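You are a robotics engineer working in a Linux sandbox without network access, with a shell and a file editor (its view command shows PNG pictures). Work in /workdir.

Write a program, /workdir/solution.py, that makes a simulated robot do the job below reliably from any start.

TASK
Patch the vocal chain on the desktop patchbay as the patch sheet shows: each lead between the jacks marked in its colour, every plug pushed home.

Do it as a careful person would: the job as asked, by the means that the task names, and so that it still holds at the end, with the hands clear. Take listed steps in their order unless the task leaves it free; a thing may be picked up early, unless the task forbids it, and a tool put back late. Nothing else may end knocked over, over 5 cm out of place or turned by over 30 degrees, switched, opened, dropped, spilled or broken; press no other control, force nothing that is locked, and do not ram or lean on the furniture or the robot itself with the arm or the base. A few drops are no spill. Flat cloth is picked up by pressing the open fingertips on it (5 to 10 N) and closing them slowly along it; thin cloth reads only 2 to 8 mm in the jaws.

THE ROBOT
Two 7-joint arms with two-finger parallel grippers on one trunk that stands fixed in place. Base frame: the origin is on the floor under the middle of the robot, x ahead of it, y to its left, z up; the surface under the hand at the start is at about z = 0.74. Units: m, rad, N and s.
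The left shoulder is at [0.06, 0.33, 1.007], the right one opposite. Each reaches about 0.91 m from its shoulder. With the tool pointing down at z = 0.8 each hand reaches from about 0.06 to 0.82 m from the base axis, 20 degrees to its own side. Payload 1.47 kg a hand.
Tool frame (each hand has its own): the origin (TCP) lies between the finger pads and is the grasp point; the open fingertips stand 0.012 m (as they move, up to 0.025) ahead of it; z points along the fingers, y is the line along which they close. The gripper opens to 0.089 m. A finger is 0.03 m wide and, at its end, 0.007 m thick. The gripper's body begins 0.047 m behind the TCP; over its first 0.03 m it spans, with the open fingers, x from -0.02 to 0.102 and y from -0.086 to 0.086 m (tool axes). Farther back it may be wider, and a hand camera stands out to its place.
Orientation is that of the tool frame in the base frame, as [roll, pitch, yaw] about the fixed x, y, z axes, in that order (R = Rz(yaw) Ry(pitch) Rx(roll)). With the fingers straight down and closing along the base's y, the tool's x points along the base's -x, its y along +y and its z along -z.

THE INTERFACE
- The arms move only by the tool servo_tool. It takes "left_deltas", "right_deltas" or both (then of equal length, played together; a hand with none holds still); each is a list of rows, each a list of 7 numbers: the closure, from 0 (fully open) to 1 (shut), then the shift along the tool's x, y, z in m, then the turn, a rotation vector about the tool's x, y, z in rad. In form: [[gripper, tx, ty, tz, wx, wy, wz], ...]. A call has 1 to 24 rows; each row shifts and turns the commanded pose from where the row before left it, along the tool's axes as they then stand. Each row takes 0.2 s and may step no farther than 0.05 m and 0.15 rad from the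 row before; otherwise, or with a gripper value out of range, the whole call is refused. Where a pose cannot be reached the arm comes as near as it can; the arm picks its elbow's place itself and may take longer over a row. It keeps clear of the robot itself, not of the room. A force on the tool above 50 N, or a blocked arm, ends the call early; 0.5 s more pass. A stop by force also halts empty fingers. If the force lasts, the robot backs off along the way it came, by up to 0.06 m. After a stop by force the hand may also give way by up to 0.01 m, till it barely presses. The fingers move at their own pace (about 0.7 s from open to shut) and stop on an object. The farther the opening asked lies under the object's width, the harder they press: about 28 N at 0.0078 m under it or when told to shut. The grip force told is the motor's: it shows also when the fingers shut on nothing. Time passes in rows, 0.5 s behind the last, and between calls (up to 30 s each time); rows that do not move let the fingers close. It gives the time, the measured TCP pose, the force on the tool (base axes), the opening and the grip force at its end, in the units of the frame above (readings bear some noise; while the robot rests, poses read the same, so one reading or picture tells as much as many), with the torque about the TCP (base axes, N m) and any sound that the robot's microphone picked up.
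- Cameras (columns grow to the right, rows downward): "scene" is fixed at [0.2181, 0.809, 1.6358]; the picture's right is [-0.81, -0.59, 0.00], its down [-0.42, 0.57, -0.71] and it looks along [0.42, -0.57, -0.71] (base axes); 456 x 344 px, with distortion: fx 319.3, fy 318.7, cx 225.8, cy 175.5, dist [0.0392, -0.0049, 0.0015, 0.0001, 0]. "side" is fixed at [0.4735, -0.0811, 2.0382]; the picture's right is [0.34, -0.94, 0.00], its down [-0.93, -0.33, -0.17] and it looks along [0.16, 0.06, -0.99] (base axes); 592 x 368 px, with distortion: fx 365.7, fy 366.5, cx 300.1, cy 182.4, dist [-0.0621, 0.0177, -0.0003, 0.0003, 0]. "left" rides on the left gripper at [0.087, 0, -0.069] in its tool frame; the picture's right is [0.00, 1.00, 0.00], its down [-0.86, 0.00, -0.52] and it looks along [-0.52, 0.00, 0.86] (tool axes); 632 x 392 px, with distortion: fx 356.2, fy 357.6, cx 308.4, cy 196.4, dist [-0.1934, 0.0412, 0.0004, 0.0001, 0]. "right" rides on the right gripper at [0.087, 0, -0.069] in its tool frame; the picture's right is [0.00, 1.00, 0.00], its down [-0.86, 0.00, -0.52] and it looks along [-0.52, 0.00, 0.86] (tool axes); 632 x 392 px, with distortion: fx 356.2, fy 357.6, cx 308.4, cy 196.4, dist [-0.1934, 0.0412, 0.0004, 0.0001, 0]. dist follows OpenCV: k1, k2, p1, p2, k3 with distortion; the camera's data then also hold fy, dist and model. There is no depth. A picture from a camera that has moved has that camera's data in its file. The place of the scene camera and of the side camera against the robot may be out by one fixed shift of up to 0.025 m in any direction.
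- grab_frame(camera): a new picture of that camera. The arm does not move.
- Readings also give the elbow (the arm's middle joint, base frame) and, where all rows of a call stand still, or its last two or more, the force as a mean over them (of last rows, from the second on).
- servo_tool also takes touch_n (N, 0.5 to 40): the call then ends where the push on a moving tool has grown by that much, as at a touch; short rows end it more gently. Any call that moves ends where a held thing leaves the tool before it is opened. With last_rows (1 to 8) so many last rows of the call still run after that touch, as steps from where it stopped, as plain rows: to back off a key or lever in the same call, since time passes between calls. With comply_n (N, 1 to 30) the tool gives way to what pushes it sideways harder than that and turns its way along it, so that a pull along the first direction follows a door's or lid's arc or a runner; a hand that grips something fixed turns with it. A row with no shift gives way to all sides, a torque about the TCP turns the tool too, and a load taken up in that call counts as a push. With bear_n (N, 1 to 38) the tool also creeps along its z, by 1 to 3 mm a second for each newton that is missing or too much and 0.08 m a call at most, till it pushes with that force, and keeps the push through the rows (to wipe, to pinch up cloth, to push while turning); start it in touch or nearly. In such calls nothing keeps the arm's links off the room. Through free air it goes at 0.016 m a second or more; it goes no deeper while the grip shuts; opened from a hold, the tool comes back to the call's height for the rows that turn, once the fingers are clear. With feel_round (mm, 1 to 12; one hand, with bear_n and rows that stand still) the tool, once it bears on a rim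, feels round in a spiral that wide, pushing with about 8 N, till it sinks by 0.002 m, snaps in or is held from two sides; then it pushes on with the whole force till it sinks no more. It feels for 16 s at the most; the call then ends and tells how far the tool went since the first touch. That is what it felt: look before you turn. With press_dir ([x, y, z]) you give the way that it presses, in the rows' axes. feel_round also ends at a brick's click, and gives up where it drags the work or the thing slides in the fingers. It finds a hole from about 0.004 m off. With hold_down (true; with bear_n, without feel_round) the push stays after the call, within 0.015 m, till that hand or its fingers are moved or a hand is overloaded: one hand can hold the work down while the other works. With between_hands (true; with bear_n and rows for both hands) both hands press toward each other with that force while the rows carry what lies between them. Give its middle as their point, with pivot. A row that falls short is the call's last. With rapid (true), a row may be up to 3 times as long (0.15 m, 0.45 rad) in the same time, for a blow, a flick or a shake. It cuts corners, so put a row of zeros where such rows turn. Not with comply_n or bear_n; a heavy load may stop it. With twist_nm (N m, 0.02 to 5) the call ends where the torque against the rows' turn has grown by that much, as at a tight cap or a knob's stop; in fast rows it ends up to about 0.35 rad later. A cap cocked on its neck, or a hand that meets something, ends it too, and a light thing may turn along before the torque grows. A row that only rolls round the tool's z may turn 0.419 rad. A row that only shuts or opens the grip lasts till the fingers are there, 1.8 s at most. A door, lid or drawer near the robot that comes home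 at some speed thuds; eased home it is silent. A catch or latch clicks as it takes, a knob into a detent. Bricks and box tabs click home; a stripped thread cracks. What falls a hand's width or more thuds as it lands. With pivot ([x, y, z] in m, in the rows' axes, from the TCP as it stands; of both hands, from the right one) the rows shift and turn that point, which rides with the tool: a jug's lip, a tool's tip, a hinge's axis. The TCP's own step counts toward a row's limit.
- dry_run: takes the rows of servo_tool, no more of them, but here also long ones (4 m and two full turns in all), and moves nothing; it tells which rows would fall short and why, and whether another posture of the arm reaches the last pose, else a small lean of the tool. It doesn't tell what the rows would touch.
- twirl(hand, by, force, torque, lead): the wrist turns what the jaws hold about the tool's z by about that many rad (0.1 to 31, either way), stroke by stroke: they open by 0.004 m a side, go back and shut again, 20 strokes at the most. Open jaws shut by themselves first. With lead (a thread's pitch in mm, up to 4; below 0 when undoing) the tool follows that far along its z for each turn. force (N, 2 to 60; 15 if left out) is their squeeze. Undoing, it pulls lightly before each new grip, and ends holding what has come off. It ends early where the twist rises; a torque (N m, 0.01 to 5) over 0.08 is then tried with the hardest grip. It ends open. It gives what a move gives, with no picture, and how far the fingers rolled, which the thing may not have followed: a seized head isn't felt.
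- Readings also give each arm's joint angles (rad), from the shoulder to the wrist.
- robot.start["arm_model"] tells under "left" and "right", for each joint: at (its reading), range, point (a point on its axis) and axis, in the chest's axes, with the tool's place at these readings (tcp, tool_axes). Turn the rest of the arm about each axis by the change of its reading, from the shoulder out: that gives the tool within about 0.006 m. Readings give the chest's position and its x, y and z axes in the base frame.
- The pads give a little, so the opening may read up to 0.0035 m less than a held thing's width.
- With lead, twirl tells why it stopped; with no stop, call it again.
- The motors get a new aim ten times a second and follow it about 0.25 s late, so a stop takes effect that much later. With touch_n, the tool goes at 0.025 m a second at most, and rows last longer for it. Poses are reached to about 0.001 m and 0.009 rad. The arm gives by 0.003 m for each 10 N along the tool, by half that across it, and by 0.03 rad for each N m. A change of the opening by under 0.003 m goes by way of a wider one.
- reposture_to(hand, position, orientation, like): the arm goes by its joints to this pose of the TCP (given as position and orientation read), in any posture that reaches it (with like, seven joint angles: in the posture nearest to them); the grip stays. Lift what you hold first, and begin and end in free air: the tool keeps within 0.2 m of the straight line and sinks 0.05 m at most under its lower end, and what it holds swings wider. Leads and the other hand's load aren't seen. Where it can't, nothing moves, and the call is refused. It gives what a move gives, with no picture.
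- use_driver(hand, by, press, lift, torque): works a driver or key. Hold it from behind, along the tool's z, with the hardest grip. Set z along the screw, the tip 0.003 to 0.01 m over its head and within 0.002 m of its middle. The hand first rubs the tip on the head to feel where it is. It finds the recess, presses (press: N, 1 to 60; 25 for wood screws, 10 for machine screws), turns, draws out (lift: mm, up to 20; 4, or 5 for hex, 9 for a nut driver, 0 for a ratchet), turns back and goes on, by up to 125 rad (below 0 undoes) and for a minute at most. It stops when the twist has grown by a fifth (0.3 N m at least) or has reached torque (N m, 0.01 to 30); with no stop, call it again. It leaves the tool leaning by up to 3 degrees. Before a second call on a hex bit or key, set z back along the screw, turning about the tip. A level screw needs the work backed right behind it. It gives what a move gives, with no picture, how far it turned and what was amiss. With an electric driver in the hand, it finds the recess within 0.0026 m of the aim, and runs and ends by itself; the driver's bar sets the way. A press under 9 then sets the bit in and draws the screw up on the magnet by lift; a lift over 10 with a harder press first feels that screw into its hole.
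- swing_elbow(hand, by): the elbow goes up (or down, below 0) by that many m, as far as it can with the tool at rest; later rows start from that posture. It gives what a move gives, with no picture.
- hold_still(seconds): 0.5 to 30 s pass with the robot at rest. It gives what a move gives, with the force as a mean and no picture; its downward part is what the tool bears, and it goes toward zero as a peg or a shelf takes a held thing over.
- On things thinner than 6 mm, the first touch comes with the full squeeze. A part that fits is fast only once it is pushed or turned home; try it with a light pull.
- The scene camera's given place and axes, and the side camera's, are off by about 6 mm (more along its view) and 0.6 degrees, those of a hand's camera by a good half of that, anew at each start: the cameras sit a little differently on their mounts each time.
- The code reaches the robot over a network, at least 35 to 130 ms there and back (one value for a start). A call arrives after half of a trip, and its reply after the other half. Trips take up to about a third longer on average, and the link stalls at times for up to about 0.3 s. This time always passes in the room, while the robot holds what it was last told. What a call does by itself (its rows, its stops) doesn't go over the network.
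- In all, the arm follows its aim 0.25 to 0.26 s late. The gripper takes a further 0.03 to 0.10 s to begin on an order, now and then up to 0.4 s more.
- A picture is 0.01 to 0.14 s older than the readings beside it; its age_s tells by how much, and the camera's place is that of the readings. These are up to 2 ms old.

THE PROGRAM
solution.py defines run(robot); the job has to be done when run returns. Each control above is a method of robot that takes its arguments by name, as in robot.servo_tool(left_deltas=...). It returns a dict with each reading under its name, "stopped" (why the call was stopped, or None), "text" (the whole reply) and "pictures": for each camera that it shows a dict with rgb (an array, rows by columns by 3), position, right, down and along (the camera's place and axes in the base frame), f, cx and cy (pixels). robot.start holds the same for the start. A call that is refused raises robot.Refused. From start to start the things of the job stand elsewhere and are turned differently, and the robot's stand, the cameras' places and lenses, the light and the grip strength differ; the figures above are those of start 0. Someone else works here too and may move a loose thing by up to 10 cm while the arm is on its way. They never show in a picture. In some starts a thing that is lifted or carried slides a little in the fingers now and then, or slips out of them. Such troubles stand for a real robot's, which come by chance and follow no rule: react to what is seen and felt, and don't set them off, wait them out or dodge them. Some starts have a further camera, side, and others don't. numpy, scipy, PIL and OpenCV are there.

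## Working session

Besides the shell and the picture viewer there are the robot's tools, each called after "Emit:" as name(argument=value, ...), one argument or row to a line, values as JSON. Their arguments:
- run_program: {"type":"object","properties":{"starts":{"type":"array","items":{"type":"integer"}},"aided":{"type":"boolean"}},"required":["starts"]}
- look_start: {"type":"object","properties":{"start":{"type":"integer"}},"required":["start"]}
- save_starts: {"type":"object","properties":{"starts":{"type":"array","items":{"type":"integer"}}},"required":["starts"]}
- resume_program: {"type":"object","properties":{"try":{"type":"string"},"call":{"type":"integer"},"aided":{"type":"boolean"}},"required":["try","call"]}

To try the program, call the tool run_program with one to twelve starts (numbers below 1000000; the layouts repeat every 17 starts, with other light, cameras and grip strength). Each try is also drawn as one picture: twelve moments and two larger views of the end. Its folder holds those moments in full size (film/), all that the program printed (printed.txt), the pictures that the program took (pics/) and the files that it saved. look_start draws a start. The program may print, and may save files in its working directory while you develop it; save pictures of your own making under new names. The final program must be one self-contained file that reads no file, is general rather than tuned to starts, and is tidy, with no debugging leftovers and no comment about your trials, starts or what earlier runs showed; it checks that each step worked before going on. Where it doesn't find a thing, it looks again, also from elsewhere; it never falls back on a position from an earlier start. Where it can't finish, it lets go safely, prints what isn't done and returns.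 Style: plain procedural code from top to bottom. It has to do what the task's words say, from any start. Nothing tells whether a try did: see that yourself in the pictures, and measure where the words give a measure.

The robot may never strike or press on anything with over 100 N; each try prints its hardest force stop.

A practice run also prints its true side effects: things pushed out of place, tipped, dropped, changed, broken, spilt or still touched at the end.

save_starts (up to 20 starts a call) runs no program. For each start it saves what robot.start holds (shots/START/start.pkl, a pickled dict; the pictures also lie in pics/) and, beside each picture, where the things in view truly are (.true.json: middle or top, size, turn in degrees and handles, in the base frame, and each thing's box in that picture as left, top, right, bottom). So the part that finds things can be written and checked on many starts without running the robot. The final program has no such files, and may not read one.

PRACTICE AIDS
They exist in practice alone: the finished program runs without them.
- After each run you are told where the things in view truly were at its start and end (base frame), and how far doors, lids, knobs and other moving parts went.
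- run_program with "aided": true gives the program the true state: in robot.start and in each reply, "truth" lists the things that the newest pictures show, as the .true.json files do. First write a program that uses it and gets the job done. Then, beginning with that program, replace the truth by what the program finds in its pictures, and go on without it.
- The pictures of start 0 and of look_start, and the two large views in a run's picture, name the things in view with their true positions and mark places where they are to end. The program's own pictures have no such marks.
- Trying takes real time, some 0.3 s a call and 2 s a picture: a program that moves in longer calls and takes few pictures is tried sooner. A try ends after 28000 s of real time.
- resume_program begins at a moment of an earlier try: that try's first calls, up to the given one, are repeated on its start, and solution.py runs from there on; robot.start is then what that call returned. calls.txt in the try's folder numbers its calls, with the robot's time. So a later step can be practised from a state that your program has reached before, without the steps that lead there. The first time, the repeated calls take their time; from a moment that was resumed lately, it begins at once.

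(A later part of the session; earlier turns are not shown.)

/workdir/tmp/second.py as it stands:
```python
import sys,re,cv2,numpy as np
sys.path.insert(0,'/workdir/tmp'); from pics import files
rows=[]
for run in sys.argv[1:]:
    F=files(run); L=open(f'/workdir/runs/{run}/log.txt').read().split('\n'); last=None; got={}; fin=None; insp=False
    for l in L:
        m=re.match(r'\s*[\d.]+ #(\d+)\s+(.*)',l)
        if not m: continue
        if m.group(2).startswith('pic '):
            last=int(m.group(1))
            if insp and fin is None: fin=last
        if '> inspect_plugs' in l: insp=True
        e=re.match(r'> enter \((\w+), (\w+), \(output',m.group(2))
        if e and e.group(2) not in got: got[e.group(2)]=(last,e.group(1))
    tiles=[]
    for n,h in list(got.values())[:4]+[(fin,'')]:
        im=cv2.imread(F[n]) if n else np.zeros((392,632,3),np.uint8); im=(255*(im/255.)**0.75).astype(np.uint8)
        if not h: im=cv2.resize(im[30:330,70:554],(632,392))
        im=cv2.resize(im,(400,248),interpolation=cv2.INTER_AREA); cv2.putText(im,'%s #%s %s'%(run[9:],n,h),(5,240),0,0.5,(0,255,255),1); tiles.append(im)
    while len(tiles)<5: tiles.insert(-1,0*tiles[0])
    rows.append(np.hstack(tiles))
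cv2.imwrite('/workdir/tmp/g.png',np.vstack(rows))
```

Emit:
run_program(
  starts=[14,10,2,4,6,8,11,12],
  aided=true,
)

```text
start 14: the program ran to its end; ended at 701 s after 483 calls; force stops 0; side effects: none; picture: runs/017_start14/film.png
truly, at the start (base frame, m): green patch lead middle [0.668, 0.571, 0.747]; green patch plug middle [0.545, 0.595, 0.751], turned -92.0 degrees; green patch plug middle [0.544, 0.554, 0.751], turned -92.0 degrees; red patch lead middle [0.665, 0.488, 0.747]; red patch plug middle [0.542, 0.513, 0.751], turned -92.0 degrees; red patch plug middle [0.541, 0.472, 0.751], turned -92.0 degrees; purple patch lead middle [0.765, -0.46, 0.747]; purple patch plug middle [0.641, -0.443, 0.751], turned -88.0 degrees; purple patch plug middle [0.643, -0.484, 0.751], turned -88.0 degrees; yellow patch lead middle [0.768, -0.542, 0.747]; yellow patch plug middle [0.644, -0.525, 0.751], turned -88.0 degrees; yellow patch plug middle [0.646, -0.566, 0.751], turned -88.0 degrees; desktop patchbay middle [0.575, -0.013, 0.767], turned -113.0 degrees
truly, at the end (base frame, m): green patch lead middle [0.623, -0.025, 0.897]; green patch plug middle [0.63, 0.038, 0.8], turned -132.0 degrees; green patch plug middle [0.537, -0.022, 0.8], turned -101.0 degrees; red patch lead middle [0.632, 0.04, 0.913]; red patch plug middle [0.648, 0.081, 0.8], turned -145.0 degrees; red patch plug middle [0.555, 0.02, 0.8], turned -95.0 degrees; purple patch lead middle [0.573, -0.117, 0.883]; purple patch plug middle [0.502, -0.107, 0.8], turned -103.0 degrees; purple patch plug middle [0.594, -0.046, 0.8], turned -84.0 degrees; yellow patch lead middle [0.634, 0.032, 0.907]; yellow patch plug middle [0.573, 0.062, 0.8], turned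 -104.0 degrees; yellow patch plug middle [0.612, -0.004, 0.8], turned -40.0 degrees; grey lead tray middle [0.629, 0.531, 0.744], turned -92.0 degrees

start 10: the program ran to its end; ended at 698 s after 489 calls; force stops 0; side effects: none; picture: runs/017_start10/film.png
truly, at the start (base frame, m): green patch lead middle [0.717, 0.584, 0.747]; green patch plug middle [0.593, 0.57, 0.751], turned -74.0 degrees; green patch plug middle [0.604, 0.531, 0.751], turned -74.0 degrees; red patch lead middle [0.74, 0.504, 0.747]; red patch plug middle [0.615, 0.491, 0.751], turned -74.0 degrees; red patch plug middle [0.626, 0.452, 0.751], turned -74.0 degrees; purple patch lead middle [0.767, -0.542, 0.747]; purple patch plug middle [0.645, -0.515, 0.751], turned -93.0 degrees; purple patch plug middle [0.643, -0.556, 0.751], turned -93.0 degrees; yellow patch lead middle [0.763, -0.623, 0.747]; yellow patch plug middle [0.641, -0.597, 0.751], turned -93.0 degrees; yellow patch plug middle [0.64, -0.638, 0.751], turned -93.0 degrees; desktop patchbay middle [0.577, 0.036, 0.767], turned -68.0 degrees
truly, at the end (base frame, m): green patch lead middle [0.621, 0.064, 0.896]; green patch plug middle [0.58, 0.112, 0.8], turned -95.0 degrees; green patch plug middle [0.557, 0.003, 0.8], turned -63.0 degrees; red patch lead middle [0.594, 0.089, 0.847]; red patch plug middle [0.562, 0.154, 0.8], turned 157.0 degrees; red patch plug middle [0.54, 0.045, 0.8], turned -69.0 degrees; purple patch lead middle [0.645, -0.039, 0.892]; purple patch plug middle [0.592, -0.082, 0.8], turned -91.0 degrees; purple patch plug middle [0.615, 0.026, 0.8], turned 28.0 degrees; yellow patch lead middle [0.614, 0.114, 0.861]; yellow patch plug middle [0.523, 0.088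, 0.8], turned -76.0 degrees; yellow patch plug middle [0.597, 0.069, 0.8], turned -8.0 degrees; grey lead tray middle [0.692, 0.537, 0.744], turned -75.0 degrees

start 2: the program ran to its end; ended at 724 s after 496 calls; force stops 0; side effects: none; picture: runs/017_start2/film.png
truly, at the start (base frame, m): green patch lead middle [0.638, 0.596, 0.747]; green patch plug middle [0.514, 0.606, 0.751], turned -85.0 degrees; green patch plug middle [0.517, 0.565, 0.751], turned -85.0 degrees; red patch lead middle [0.645, 0.513, 0.747]; red patch plug middle [0.52, 0.524, 0.751], turned -85.0 degrees; red patch plug middle [0.524, 0.483, 0.751], turned -85.0 degrees; purple patch lead middle [0.741, -0.508, 0.747]; purple patch plug middle [0.63, -0.451, 0.751], turned -108.0 degrees; purple patch plug middle [0.618, -0.491, 0.751], turned -108.0 degrees; yellow patch lead middle [0.716, -0.586, 0.747]; yellow patch plug middle [0.605, -0.53, 0.751], turned -108.0 degrees; yellow patch plug middle [0.593, -0.569, 0.751], turned -108.0 degrees; desktop patchbay middle [0.573, 0.017, 0.767], turned -86.0 degrees
truly, at the end (base frame, m): green patch lead middle [0.633, 0.022, 0.875]; green patch plug middle [0.599, 0.088, 0.8], turned -111.0 degrees; green patch plug middle [0.543, -0.008, 0.8], turned -95.0 degrees; red patch lead middle [0.588, 0.088, 0.841]; red patch plug middle [0.597, 0.134, 0.801], turned 148.0 degrees; red patch plug middle [0.54, 0.038, 0.8], turned -90.0 degrees; purple patch lead middle [0.618, -0.076, 0.886]; purple patch plug middle [0.549, -0.1, 0.8], turned -89.0 degrees; purple patch plug middle [0.605, -0.004, 0.8], turned -5.0 degrees; yellow patch lead middle [0.624, 0.099, 0.867]; yellow patch plug middle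 [0.538, 0.084, 0.801], turned -80.0 degrees; yellow patch plug middle [0.602, 0.042, 0.8], turned -6.0 degrees; grey lead tray middle [0.604, 0.551, 0.744], turned -85.0 degrees; beige lead tray middle [0.693, -0.536, 0.744], turned -108.0 degrees

start 4: the program ran to its end; ended at 1102 s after 734 calls; force stops 0; side effects: none; picture: runs/017_start4/film.png
truly, at the start (base frame, m): green patch lead middle [0.675, 0.528, 0.747]; green patch plug middle [0.57, 0.595, 0.751], turned -113.0 degrees; green patch plug middle [0.553, 0.558, 0.751], turned -114.0 degrees; red patch lead middle [0.642, 0.452, 0.747]; red patch plug middle [0.537, 0.52, 0.751], turned -113.0 degrees; red patch plug middle [0.521, 0.483, 0.751], turned -114.0 degrees; purple patch lead middle [0.716, -0.524, 0.747]; purple patch plug middle [0.592, -0.53, 0.751], turned -78.0 degrees; purple patch plug middle [0.6, -0.57, 0.751], turned -78.0 degrees; yellow patch lead middle [0.733, -0.604, 0.747]; yellow patch plug middle [0.609, -0.61, 0.751], turned -78.0 degrees; yellow patch plug middle [0.618, -0.65, 0.751], turned -78.0 degrees; desktop patchbay middle [0.573, -0.045, 0.767], turned -98.0 degrees
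truly, at the end (base frame, m): green patch lead middle [0.627, -0.05, 0.886]; green patch plug middle [0.612, 0.019, 0.8], turned -115.0 degrees; green patch plug middle [0.538, -0.063, 0.8], turned -107.0 degrees; red patch lead middle [0.57, 0.032, 0.835]; red patch plug middle [0.618, 0.065, 0.8], turned 156.0 degrees; red patch plug middle [0.544, -0.018, 0.8], turned 130.0 degrees; purple patch lead middle [0.603, -0.147, 0.874]; purple patch plug middle [0.526, -0.154, 0.8], turned -88.0 degrees; purple patch plug middle [0.6, -0.072, 0.8], turned -25.0 degrees; yellow patch lead middle [0.627, 0.027, 0.894]; yellow patch plug middle [0.551, 0.028, 0.8], turned -89.0 degrees; yellow patch plug middle [0.606, -0.026, 0.8], turned -16.0 degrees; grey lead tray middle [0.624, 0.505, 0.744], turned -113.0 degrees; beige lead tray middle [0.689, -0.572, 0.744], turned -78.0 degrees
the left hand cannot get at the green plug
the left hand cannot get at the red plug
the left hand cannot get at the red plug
the left hand cannot get at the red plug
the left hand cannot get at the red plug
the red plug did not go home

start 6: the program ran to its end; ended at 890 s after 600 calls; force stops 0; side effects: none; picture: runs/017_start6/film.png
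truly, at the start (base frame, m): green patch lead middle [0.801, 0.606, 0.747]; green patch plug middle [0.682, 0.644, 0.751], turned -98.0 degrees; green patch plug middle [0.676, 0.603, 0.751], turned -98.0 degrees; red patch lead middle [0.79, 0.525, 0.747]; red patch plug middle [0.67, 0.563, 0.751], turned -98.0 degrees; red patch plug middle [0.665, 0.522, 0.751], turned -98.0 degrees; purple patch lead middle [0.788, -0.464, 0.747]; purple patch plug middle [0.664, -0.478, 0.751], turned -74.0 degrees; purple patch plug middle [0.676, -0.517, 0.751], turned -74.0 degrees; yellow patch lead middle [0.81, -0.543, 0.747]; yellow patch plug middle [0.687, -0.557, 0.751], turned -74.0 degrees; yellow patch plug middle [0.698, -0.596, 0.751], turned -74.0 degrees; desktop patchbay middle [0.563, 0.052, 0.767], turned -91.0 degrees
truly, at the end (base frame, m): green patch lead middle [0.621, 0.051, 0.88]; green patch plug middle [0.595, 0.12, 0.8], turned -125.0 degrees; green patch plug middle [0.531, 0.029, 0.8], turned -97.0 degrees; red patch lead middle [0.59, 0.115, 0.843]; red patch plug middle [0.596, 0.166, 0.8], turned 134.0 degrees; red patch plug middle [0.532, 0.075, 0.8], turned -96.0 degrees; purple patch lead middle [0.583, -0.016, 0.912]; purple patch plug middle [0.529, -0.063, 0.8], turned -13.0 degrees; purple patch plug middle [0.593, 0.028, 0.8], turned 27.0 degrees; yellow patch lead middle [0.62, 0.127, 0.871]; yellow patch plug middle [0.533, 0.121, 0.8], turned -86.0 degrees; yellow patch plug middle [0.594, 0.074, 0.8], turned -15.0 degrees
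the purple plug did not go home
the purple plug did not go home

start 8: the program ran to its end; ended at 843 s after 579 calls; force stops 0; side effects: none; picture: runs/017_start8/film.png
truly, at the start (base frame, m): green patch lead middle [0.673, 0.566, 0.747]; green patch plug middle [0.572, 0.639, 0.751], turned -116.0 degrees; green patch plug middle [0.554, 0.602, 0.751], turned -116.0 degrees; red patch lead middle [0.637, 0.492, 0.747]; red patch plug middle [0.535, 0.565, 0.751], turned -116.0 degrees; red patch plug middle [0.517, 0.528, 0.751], turned -116.0 degrees; purple patch lead middle [0.646, -0.532, 0.747]; purple patch plug middle [0.522, -0.529, 0.751], turned -82.0 degrees; purple patch plug middle [0.528, -0.57, 0.751], turned -82.0 degrees; yellow patch lead middle [0.658, -0.613, 0.747]; yellow patch plug middle [0.534, -0.61, 0.751], turned -82.0 degrees; yellow patch plug middle [0.539, -0.651, 0.751], turned -82.0 degrees; desktop patchbay middle [0.592, 0.043, 0.767], turned -80.0 degrees
truly, at the end (base frame, m): green patch lead middle [0.639, 0.054, 0.896]; green patch plug middle [0.61, 0.116, 0.8], turned -108.0 degrees; green patch plug middle [0.566, 0.015, 0.8], turned -86.0 degrees; red patch lead middle [0.582, 0.082, 0.835]; red patch plug middle [0.602, 0.161, 0.8], turned 98.0 degrees; red patch plug middle [0.557, 0.06, 0.8], turned -87.0 degrees; purple patch lead middle [0.649, -0.044, 0.885]; purple patch plug middle [0.582, -0.076, 0.8], turned -83.0 degrees; purple patch plug middle [0.627, 0.026, 0.8], turned -1.0 degrees; yellow patch lead middle [0.634, 0.103, 0.825]; yellow patch plug middle [0.549, 0.105, 0.8], turned -73.0 degrees; yellow patch plug middle [0.618, 0.071, 0.8], turned -32.0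 degrees; beige lead tray middle [0.616, -0.578, 0.744], turned -82.0 degrees; grey lead tray middle [0.622, 0.546, 0.744], turned -116.0 degrees
the yellow plug sits badly in the fingers
the yellow plug sits badly in the fingers

start 11: the program ran to its end; ended at 779 s after 530 calls; force stops 0; side effects: none; picture: runs/017_start11/film.png
truly, at the start (base frame, m): green patch lead middle [0.69, 0.611, 0.747]; green patch plug middle [0.573, 0.656, 0.751], turned -102.0 degrees; green patch plug middle [0.565, 0.616, 0.751], turned -102.0 degrees; red patch lead middle [0.674, 0.53, 0.747]; red patch plug middle [0.557, 0.575, 0.751], turned -102.0 degrees; red patch plug middle [0.549, 0.535, 0.751], turned -102.0 degrees; purple patch lead middle [0.704, -0.482, 0.747]; purple patch plug middle [0.598, -0.417, 0.751], turned -112.0 degrees; purple patch plug middle [0.583, -0.455, 0.751], turned -112.0 degrees; yellow patch lead middle [0.673, -0.558, 0.747]; yellow patch plug middle [0.567, -0.493, 0.751], turned -112.0 degrees; yellow patch plug middle [0.552, -0.531, 0.751], turned -112.0 degrees; desktop patchbay middle [0.553, 0.037, 0.767], turned -79.0 degrees; patch sheet middle [0.831, -0.015, 0.873], turned -101.0 degrees
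truly, at the end (base frame, m): green patch lead middle [0.612, 0.049, 0.874]; green patch plug middle [0.571, 0.11, 0.8], turned -108.0 degrees; green patch plug middle [0.527, 0.008, 0.8], turned -82.0 degrees; red patch lead middle [0.567, 0.098, 0.848]; red patch plug middle [0.562, 0.155, 0.8], turned 110.0 degrees; red patch plug middle [0.518, 0.053, 0.8], turned -85.0 degrees; purple patch lead middle [0.605, -0.05, 0.891]; purple patch plug middle [0.544, -0.082, 0.8], turned -80.0 degrees; purple patch plug middle [0.588, 0.02, 0.8], turned 31.0 degrees; yellow patch lead middle [0.596, 0.119, 0.876]; yellow patch plug middle [0.51, 0.099, 0.8], turned -70.0 degrees; yellow patch plug middle [0.579, 0.065, 0.8], turned -13.0 degrees; grey lead tray middle [0.645, 0.578, 0.744], turned -102.0 degrees; beige lead tray middle [0.655, -0.506, 0.744], turned -112.0 degrees
the yellow plug sits badly in the fingers

start 12: the program ran to its end; ended at 757 s after 511 calls; force stops 0; side effects: none; picture: runs/017_start12/film.png
truly, at the start (base frame, m): green patch lead middle [0.672, 0.58, 0.747]; green patch plug middle [0.547, 0.594, 0.751], turned -87.0 degrees; green patch plug middle [0.55, 0.553, 0.751], turned -87.0 degrees; red patch lead middle [0.676, 0.498, 0.747]; red patch plug middle [0.552, 0.512, 0.751], turned -87.0 degrees; red patch plug middle [0.554, 0.471, 0.751], turned -87.0 degrees; purple patch lead middle [0.731, -0.5, 0.747]; purple patch plug middle [0.608, -0.523, 0.751], turned -70.0 degrees; purple patch plug middle [0.622, -0.561, 0.751], turned -70.0 degrees; yellow patch lead middle [0.759, -0.578, 0.747]; yellow patch plug middle [0.636, -0.6, 0.751], turned -70.0 degrees; yellow patch plug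 middle [0.65, -0.638, 0.751], turned -70.0 degrees; desktop patchbay middle [0.548, -0.024, 0.767], turned -94.0 degrees
truly, at the end (base frame, m): green patch lead middle [0.606, -0.036, 0.867]; green patch plug middle [0.584, 0.043, 0.8], turned -123.0 degrees; green patch plug middle [0.515, -0.045, 0.8], turned -97.0 degrees; red patch lead middle [0.605, 0.023, 0.855]; red patch plug middle [0.587, 0.089, 0.8], turned 107.0 degrees; red patch plug middle [0.518, 0.001, 0.8], turned -97.0 degrees; purple patch lead middle [0.579, -0.124, 0.884]; purple patch plug middle [0.509, -0.137, 0.8], turned -88.0 degrees; purple patch plug middle [0.577, -0.049, 0.8], turned -14.0 degrees; yellow patch lead middle [0.611, 0.048, 0.862]; yellow patch plug middle [0.522, 0.047, 0.8], turned -87.0 degrees; yellow patch plug middle [0.58, -0.003, 0.8], turned -20.0 degrees; grey lead tray middle [0.637, 0.537, 0.744], turned -87.0 degrees; beige lead tray middle [0.71, -0.551, 0.744], turned -70.0 degrees
the red plug did not go home
```

```bash
cd /workdir; cat runs/017_start6/printed.txt | cut -c1-200; cat > tmp/K.sh <<'EOF'
#!/bin/bash
grep -E "^ *[0-9.]+ #[0-9]+ +(> advance|! advance|< plan_take|> lay_out|> unplug|= plug_between|< enter|> move_plug)" /workdir/runs/$1/log.txt | sed -e 's/RuntimeError//' -e 's/lay_out (\([a-z]*\),.*/lay_out \1/' -e 's/ cpu.*//' -e 's/  */ /g' | cut -c1-150
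EOF
chmod +x tmp/K.sh; tmp/K.sh 017_start4 | sed -n '12,200p'
```

```text
the purple plug did not go home
the purple plug did not go home
 201.8 #142 = plug_between_fingers (purple) -> None
 203.5 #144 = plug_between_fingers (purple) -> ([-0.0102 -0.0002 0.0208], [0.4753 0.012 0.8797])
 219.5 #154 < enter 0.01737
 238.1 #167 > advance (green, (input, 4), False)
 244.0 #171 > lay_out green
 274.3 #187 > advance (green, (input, 4), False)
 287.0 #194 < plan_take (left, False, None)
 305.1 #208 = plug_between_fingers (green) -> ([-0.0069 -0.0004 0.0269], [0.4263 -0.0087 0.9045])
 306.2 #210 = plug_between_fingers (green) -> ([-0.0088 -0.0006 0.0192], [0.4263 -0.001 0.9045])
 307.4 #212 = plug_between_fingers (green) -> ([-0.0089 -0.0002 0.0189], [0.4343 0.0006 0.9007])
 321.9 #220 < enter 0.01809
 338.5 #231 > advance (green, (output, 2), False)
 342.6 #235 < plan_take (left, False, ([0.4 -0.0295 0.747], -2.094))
 347.4 #238 ! advance ('the left hand cannot get at the green plug')
 352.2 #242 > advance (green, (output, 2), False)
 355.3 #245 < plan_take (left, True, ([0.4 -0.031 0.747], -2.094))
 367.8 #254 > move_plug (left, green, [0.4295 0.048 0.7576], 5.7, [0.4 -0.031 0.747], 1.047)
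 376.4 #260 > advance (green, (output, 2), False)
 385.2 #265 < plan_take (left, False, ([0.4 -0.0317 0.747], -2.094))
 393.8 #273 > move_plug (left, green, [0.4057 -0.0326 0.749], -2.533, [0.4 -0.0317 0.747], -2.094)
 409.5 #281 = plug_between_fingers (green) -> ([-0.0098 0.0003 0.018], [0.3987 0.2105 0.8926])
 410.7 #283 = plug_between_fingers (green) -> ([-0.0099 -0.0002 0.0178], [0.4311 0.0118 0.9022])
 426.0 #292 < enter 0.01787
 441.9 #302 > advance (yellow, (input, 2), False)
 446.0 #306 > lay_out yellow
 481.6 #324 > advance (yellow, (input, 2), False)
 494.5 #331 < plan_take (right, False, None)
 512.3 #345 = plug_between_fingers (yellow) -> ([-0.0066 -0.0003 0.0243], [0.4154 0.0015 0.9096])
 513.6 #347 = plug_between_fingers (yellow) -> ([-0.0079 0.0006 0.0195], [0.4191 -0.0041 0.9079])
 514.8 #349 = plug_between_fingers (yellow) -> ([-0.0079 0.0007 0.0192], [0.4133 -0.0093 0.9105])
 540.4 #366 < enter 0.01711
 557.3 #377 > advance (yellow, (output, 3), False)
 560.5 #380 < plan_take (right, False, ([0.4 0.0137 0.747], 1.833))
 569.2 #388 > move_plug (right, yellow, [0.4246 -0.0622 0.7571], -2.852, [0.4 0.0137 0.747], 1.833)
 581.4 #396 = plug_between_fingers (yellow) -> ([-0.0068 -0.0012 0.022], [0.3589 -0.2709 0.8932])
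 582.6 #398 = plug_between_fingers (yellow) -> ([-0.005 0.0004 0.0223], [0.3407 -0.025 0.9398])
 599.1 #408 < enter 0.01721
 616.5 #420 > advance (red, (input, 3), False)
 620.6 #424 > lay_out red
 655.8 #442 > advance (red, (input, 3), False)
 668.1 #449 < plan_take (left, False, None)
 686.8 #462 = plug_between_fingers (red) -> ([-0.0074 -0.0003 0.0244], [0.4285 0.0003 0.9035])
 688.0 #464 = plug_between_fingers (red) -> ([-0.0073 -0.0001 0.0242], [0.4308 -0.0046 0.9024])
 703.6 #474 < enter 0.01858
 721.1 #486 > advance (red, (output, 1), False)
 725.2 #490 < plan_take (left, False, ([0.4 -0.0047 0.747], -2.094))
 728.2 #492 ! advance ('the left hand cannot get at the red plug')
 734.2 #497 > advance (red, (output, 1), False)
 737.1 #500 < plan_take (left, False, ([0.4 -0.0059 0.747], -2.094))
 740.0 #502 ! advance ('the left hand cannot get at the red plug')
 744.2 #506 > advance (red, (output, 1), False)
 747.2 #509 < plan_take (left, False, ([0.4 -0.0055 0.747], -2.094))
 750.1 #511 ! advance ('the left hand cannot get at the red plug')
 754.3 #515 > advance (red, (output, 1), False)
 757.3 #518 < plan_take (left, False, ([0.4 -0.0056 0.747], -2.094))
 760.2 #520 ! advance ('the left hand cannot get at the red plug')
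 764.4 #524 > advance (red, (output, 1), True)
 767.3 #527 > lay_out red
 767.3 #527 > unplug ((input, 3))
 808.1 #546 > advance (red, (input, 3), False)
 818.7 #553 < plan_take (right, False, ([0.46 0.2228 0.747], 1.571))
 834.7 #564 > move_plug (right, red, [0.4398 0.2037 0.7471], 2.166, [0.46 0.2228 0.747], 1.571)
 845.1 #571 = plug_between_fingers (red) -> ([-0.0083 -0.0004 0.0169], [0.7076 -0.2196 0.6716])
 846.5 #573 = plug_between_fingers (red) -> ([-0.0084 -0.0012 0.0234], [0.4702 -0.238 0.8498])
 847.8 #575 = plug_between_fingers (red) -> ([-0.0081 0.0002 0.0239], [0.4855 0.0202 0.874])
 863.2 #585 < enter 0.01863
 879.6 #596 > advance (red, (output, 1), False)
 882.7 #599 > lay_out red
 882.7 #599 > unplug ((input, 3))
 917.5 #614 > advance (red, (input, 3), False)
 928.3 #621 < plan_take (right, False, ([0.42 0.2359 0.747], 1.833))
 944.2 #632 > move_plug (right, red, [0.4017 0.2366 0.747], 2.176, [0.42 0.2359 0.747], 1.833)
 953.9 #639 = plug_between_fingers (red) -> None
 955.2 #641 = plug_between_fingers (red) -> ([-0.0095 0.0002 0.0223], [0.4986 0.0146 0.8667])
 970.4 #651 < enter 0.01134
 989.9 #664 ! advance ('the red plug did not go home')
1000.9 #669 > advance (red, (input, 3), False)
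1027.5 #684 > advance (red, (output, 1), False)
1031.4 #688 < plan_take (left, False, ([0.36 -0.1893 0.747], -2.094))
1047.7 #698 > move_plug (left, red, [0.3564 -0.1296 0.747], -2.958, [0.36 -0.1893 0.747], -2.094)
1058.0 #705 = plug_between_fingers (red) -> ([-0.0087 0.0016 0.0245], [0.4584 0.2767 0.8446])
1059.8 #707 = plug_between_fingers (red) -> ([-0.008 -0.0001 0.0257], [0.4794 0.013 0.8775])
1075.2 #716 < enter 0.01757
```

```bash
cd /workdir; python tmp/second.py 017_start14 017_start10 017_start2 017_start4 017_start6 017_start8 017_start11 017_start12 2>&1 | tail -3
```

```text
(no output)
```

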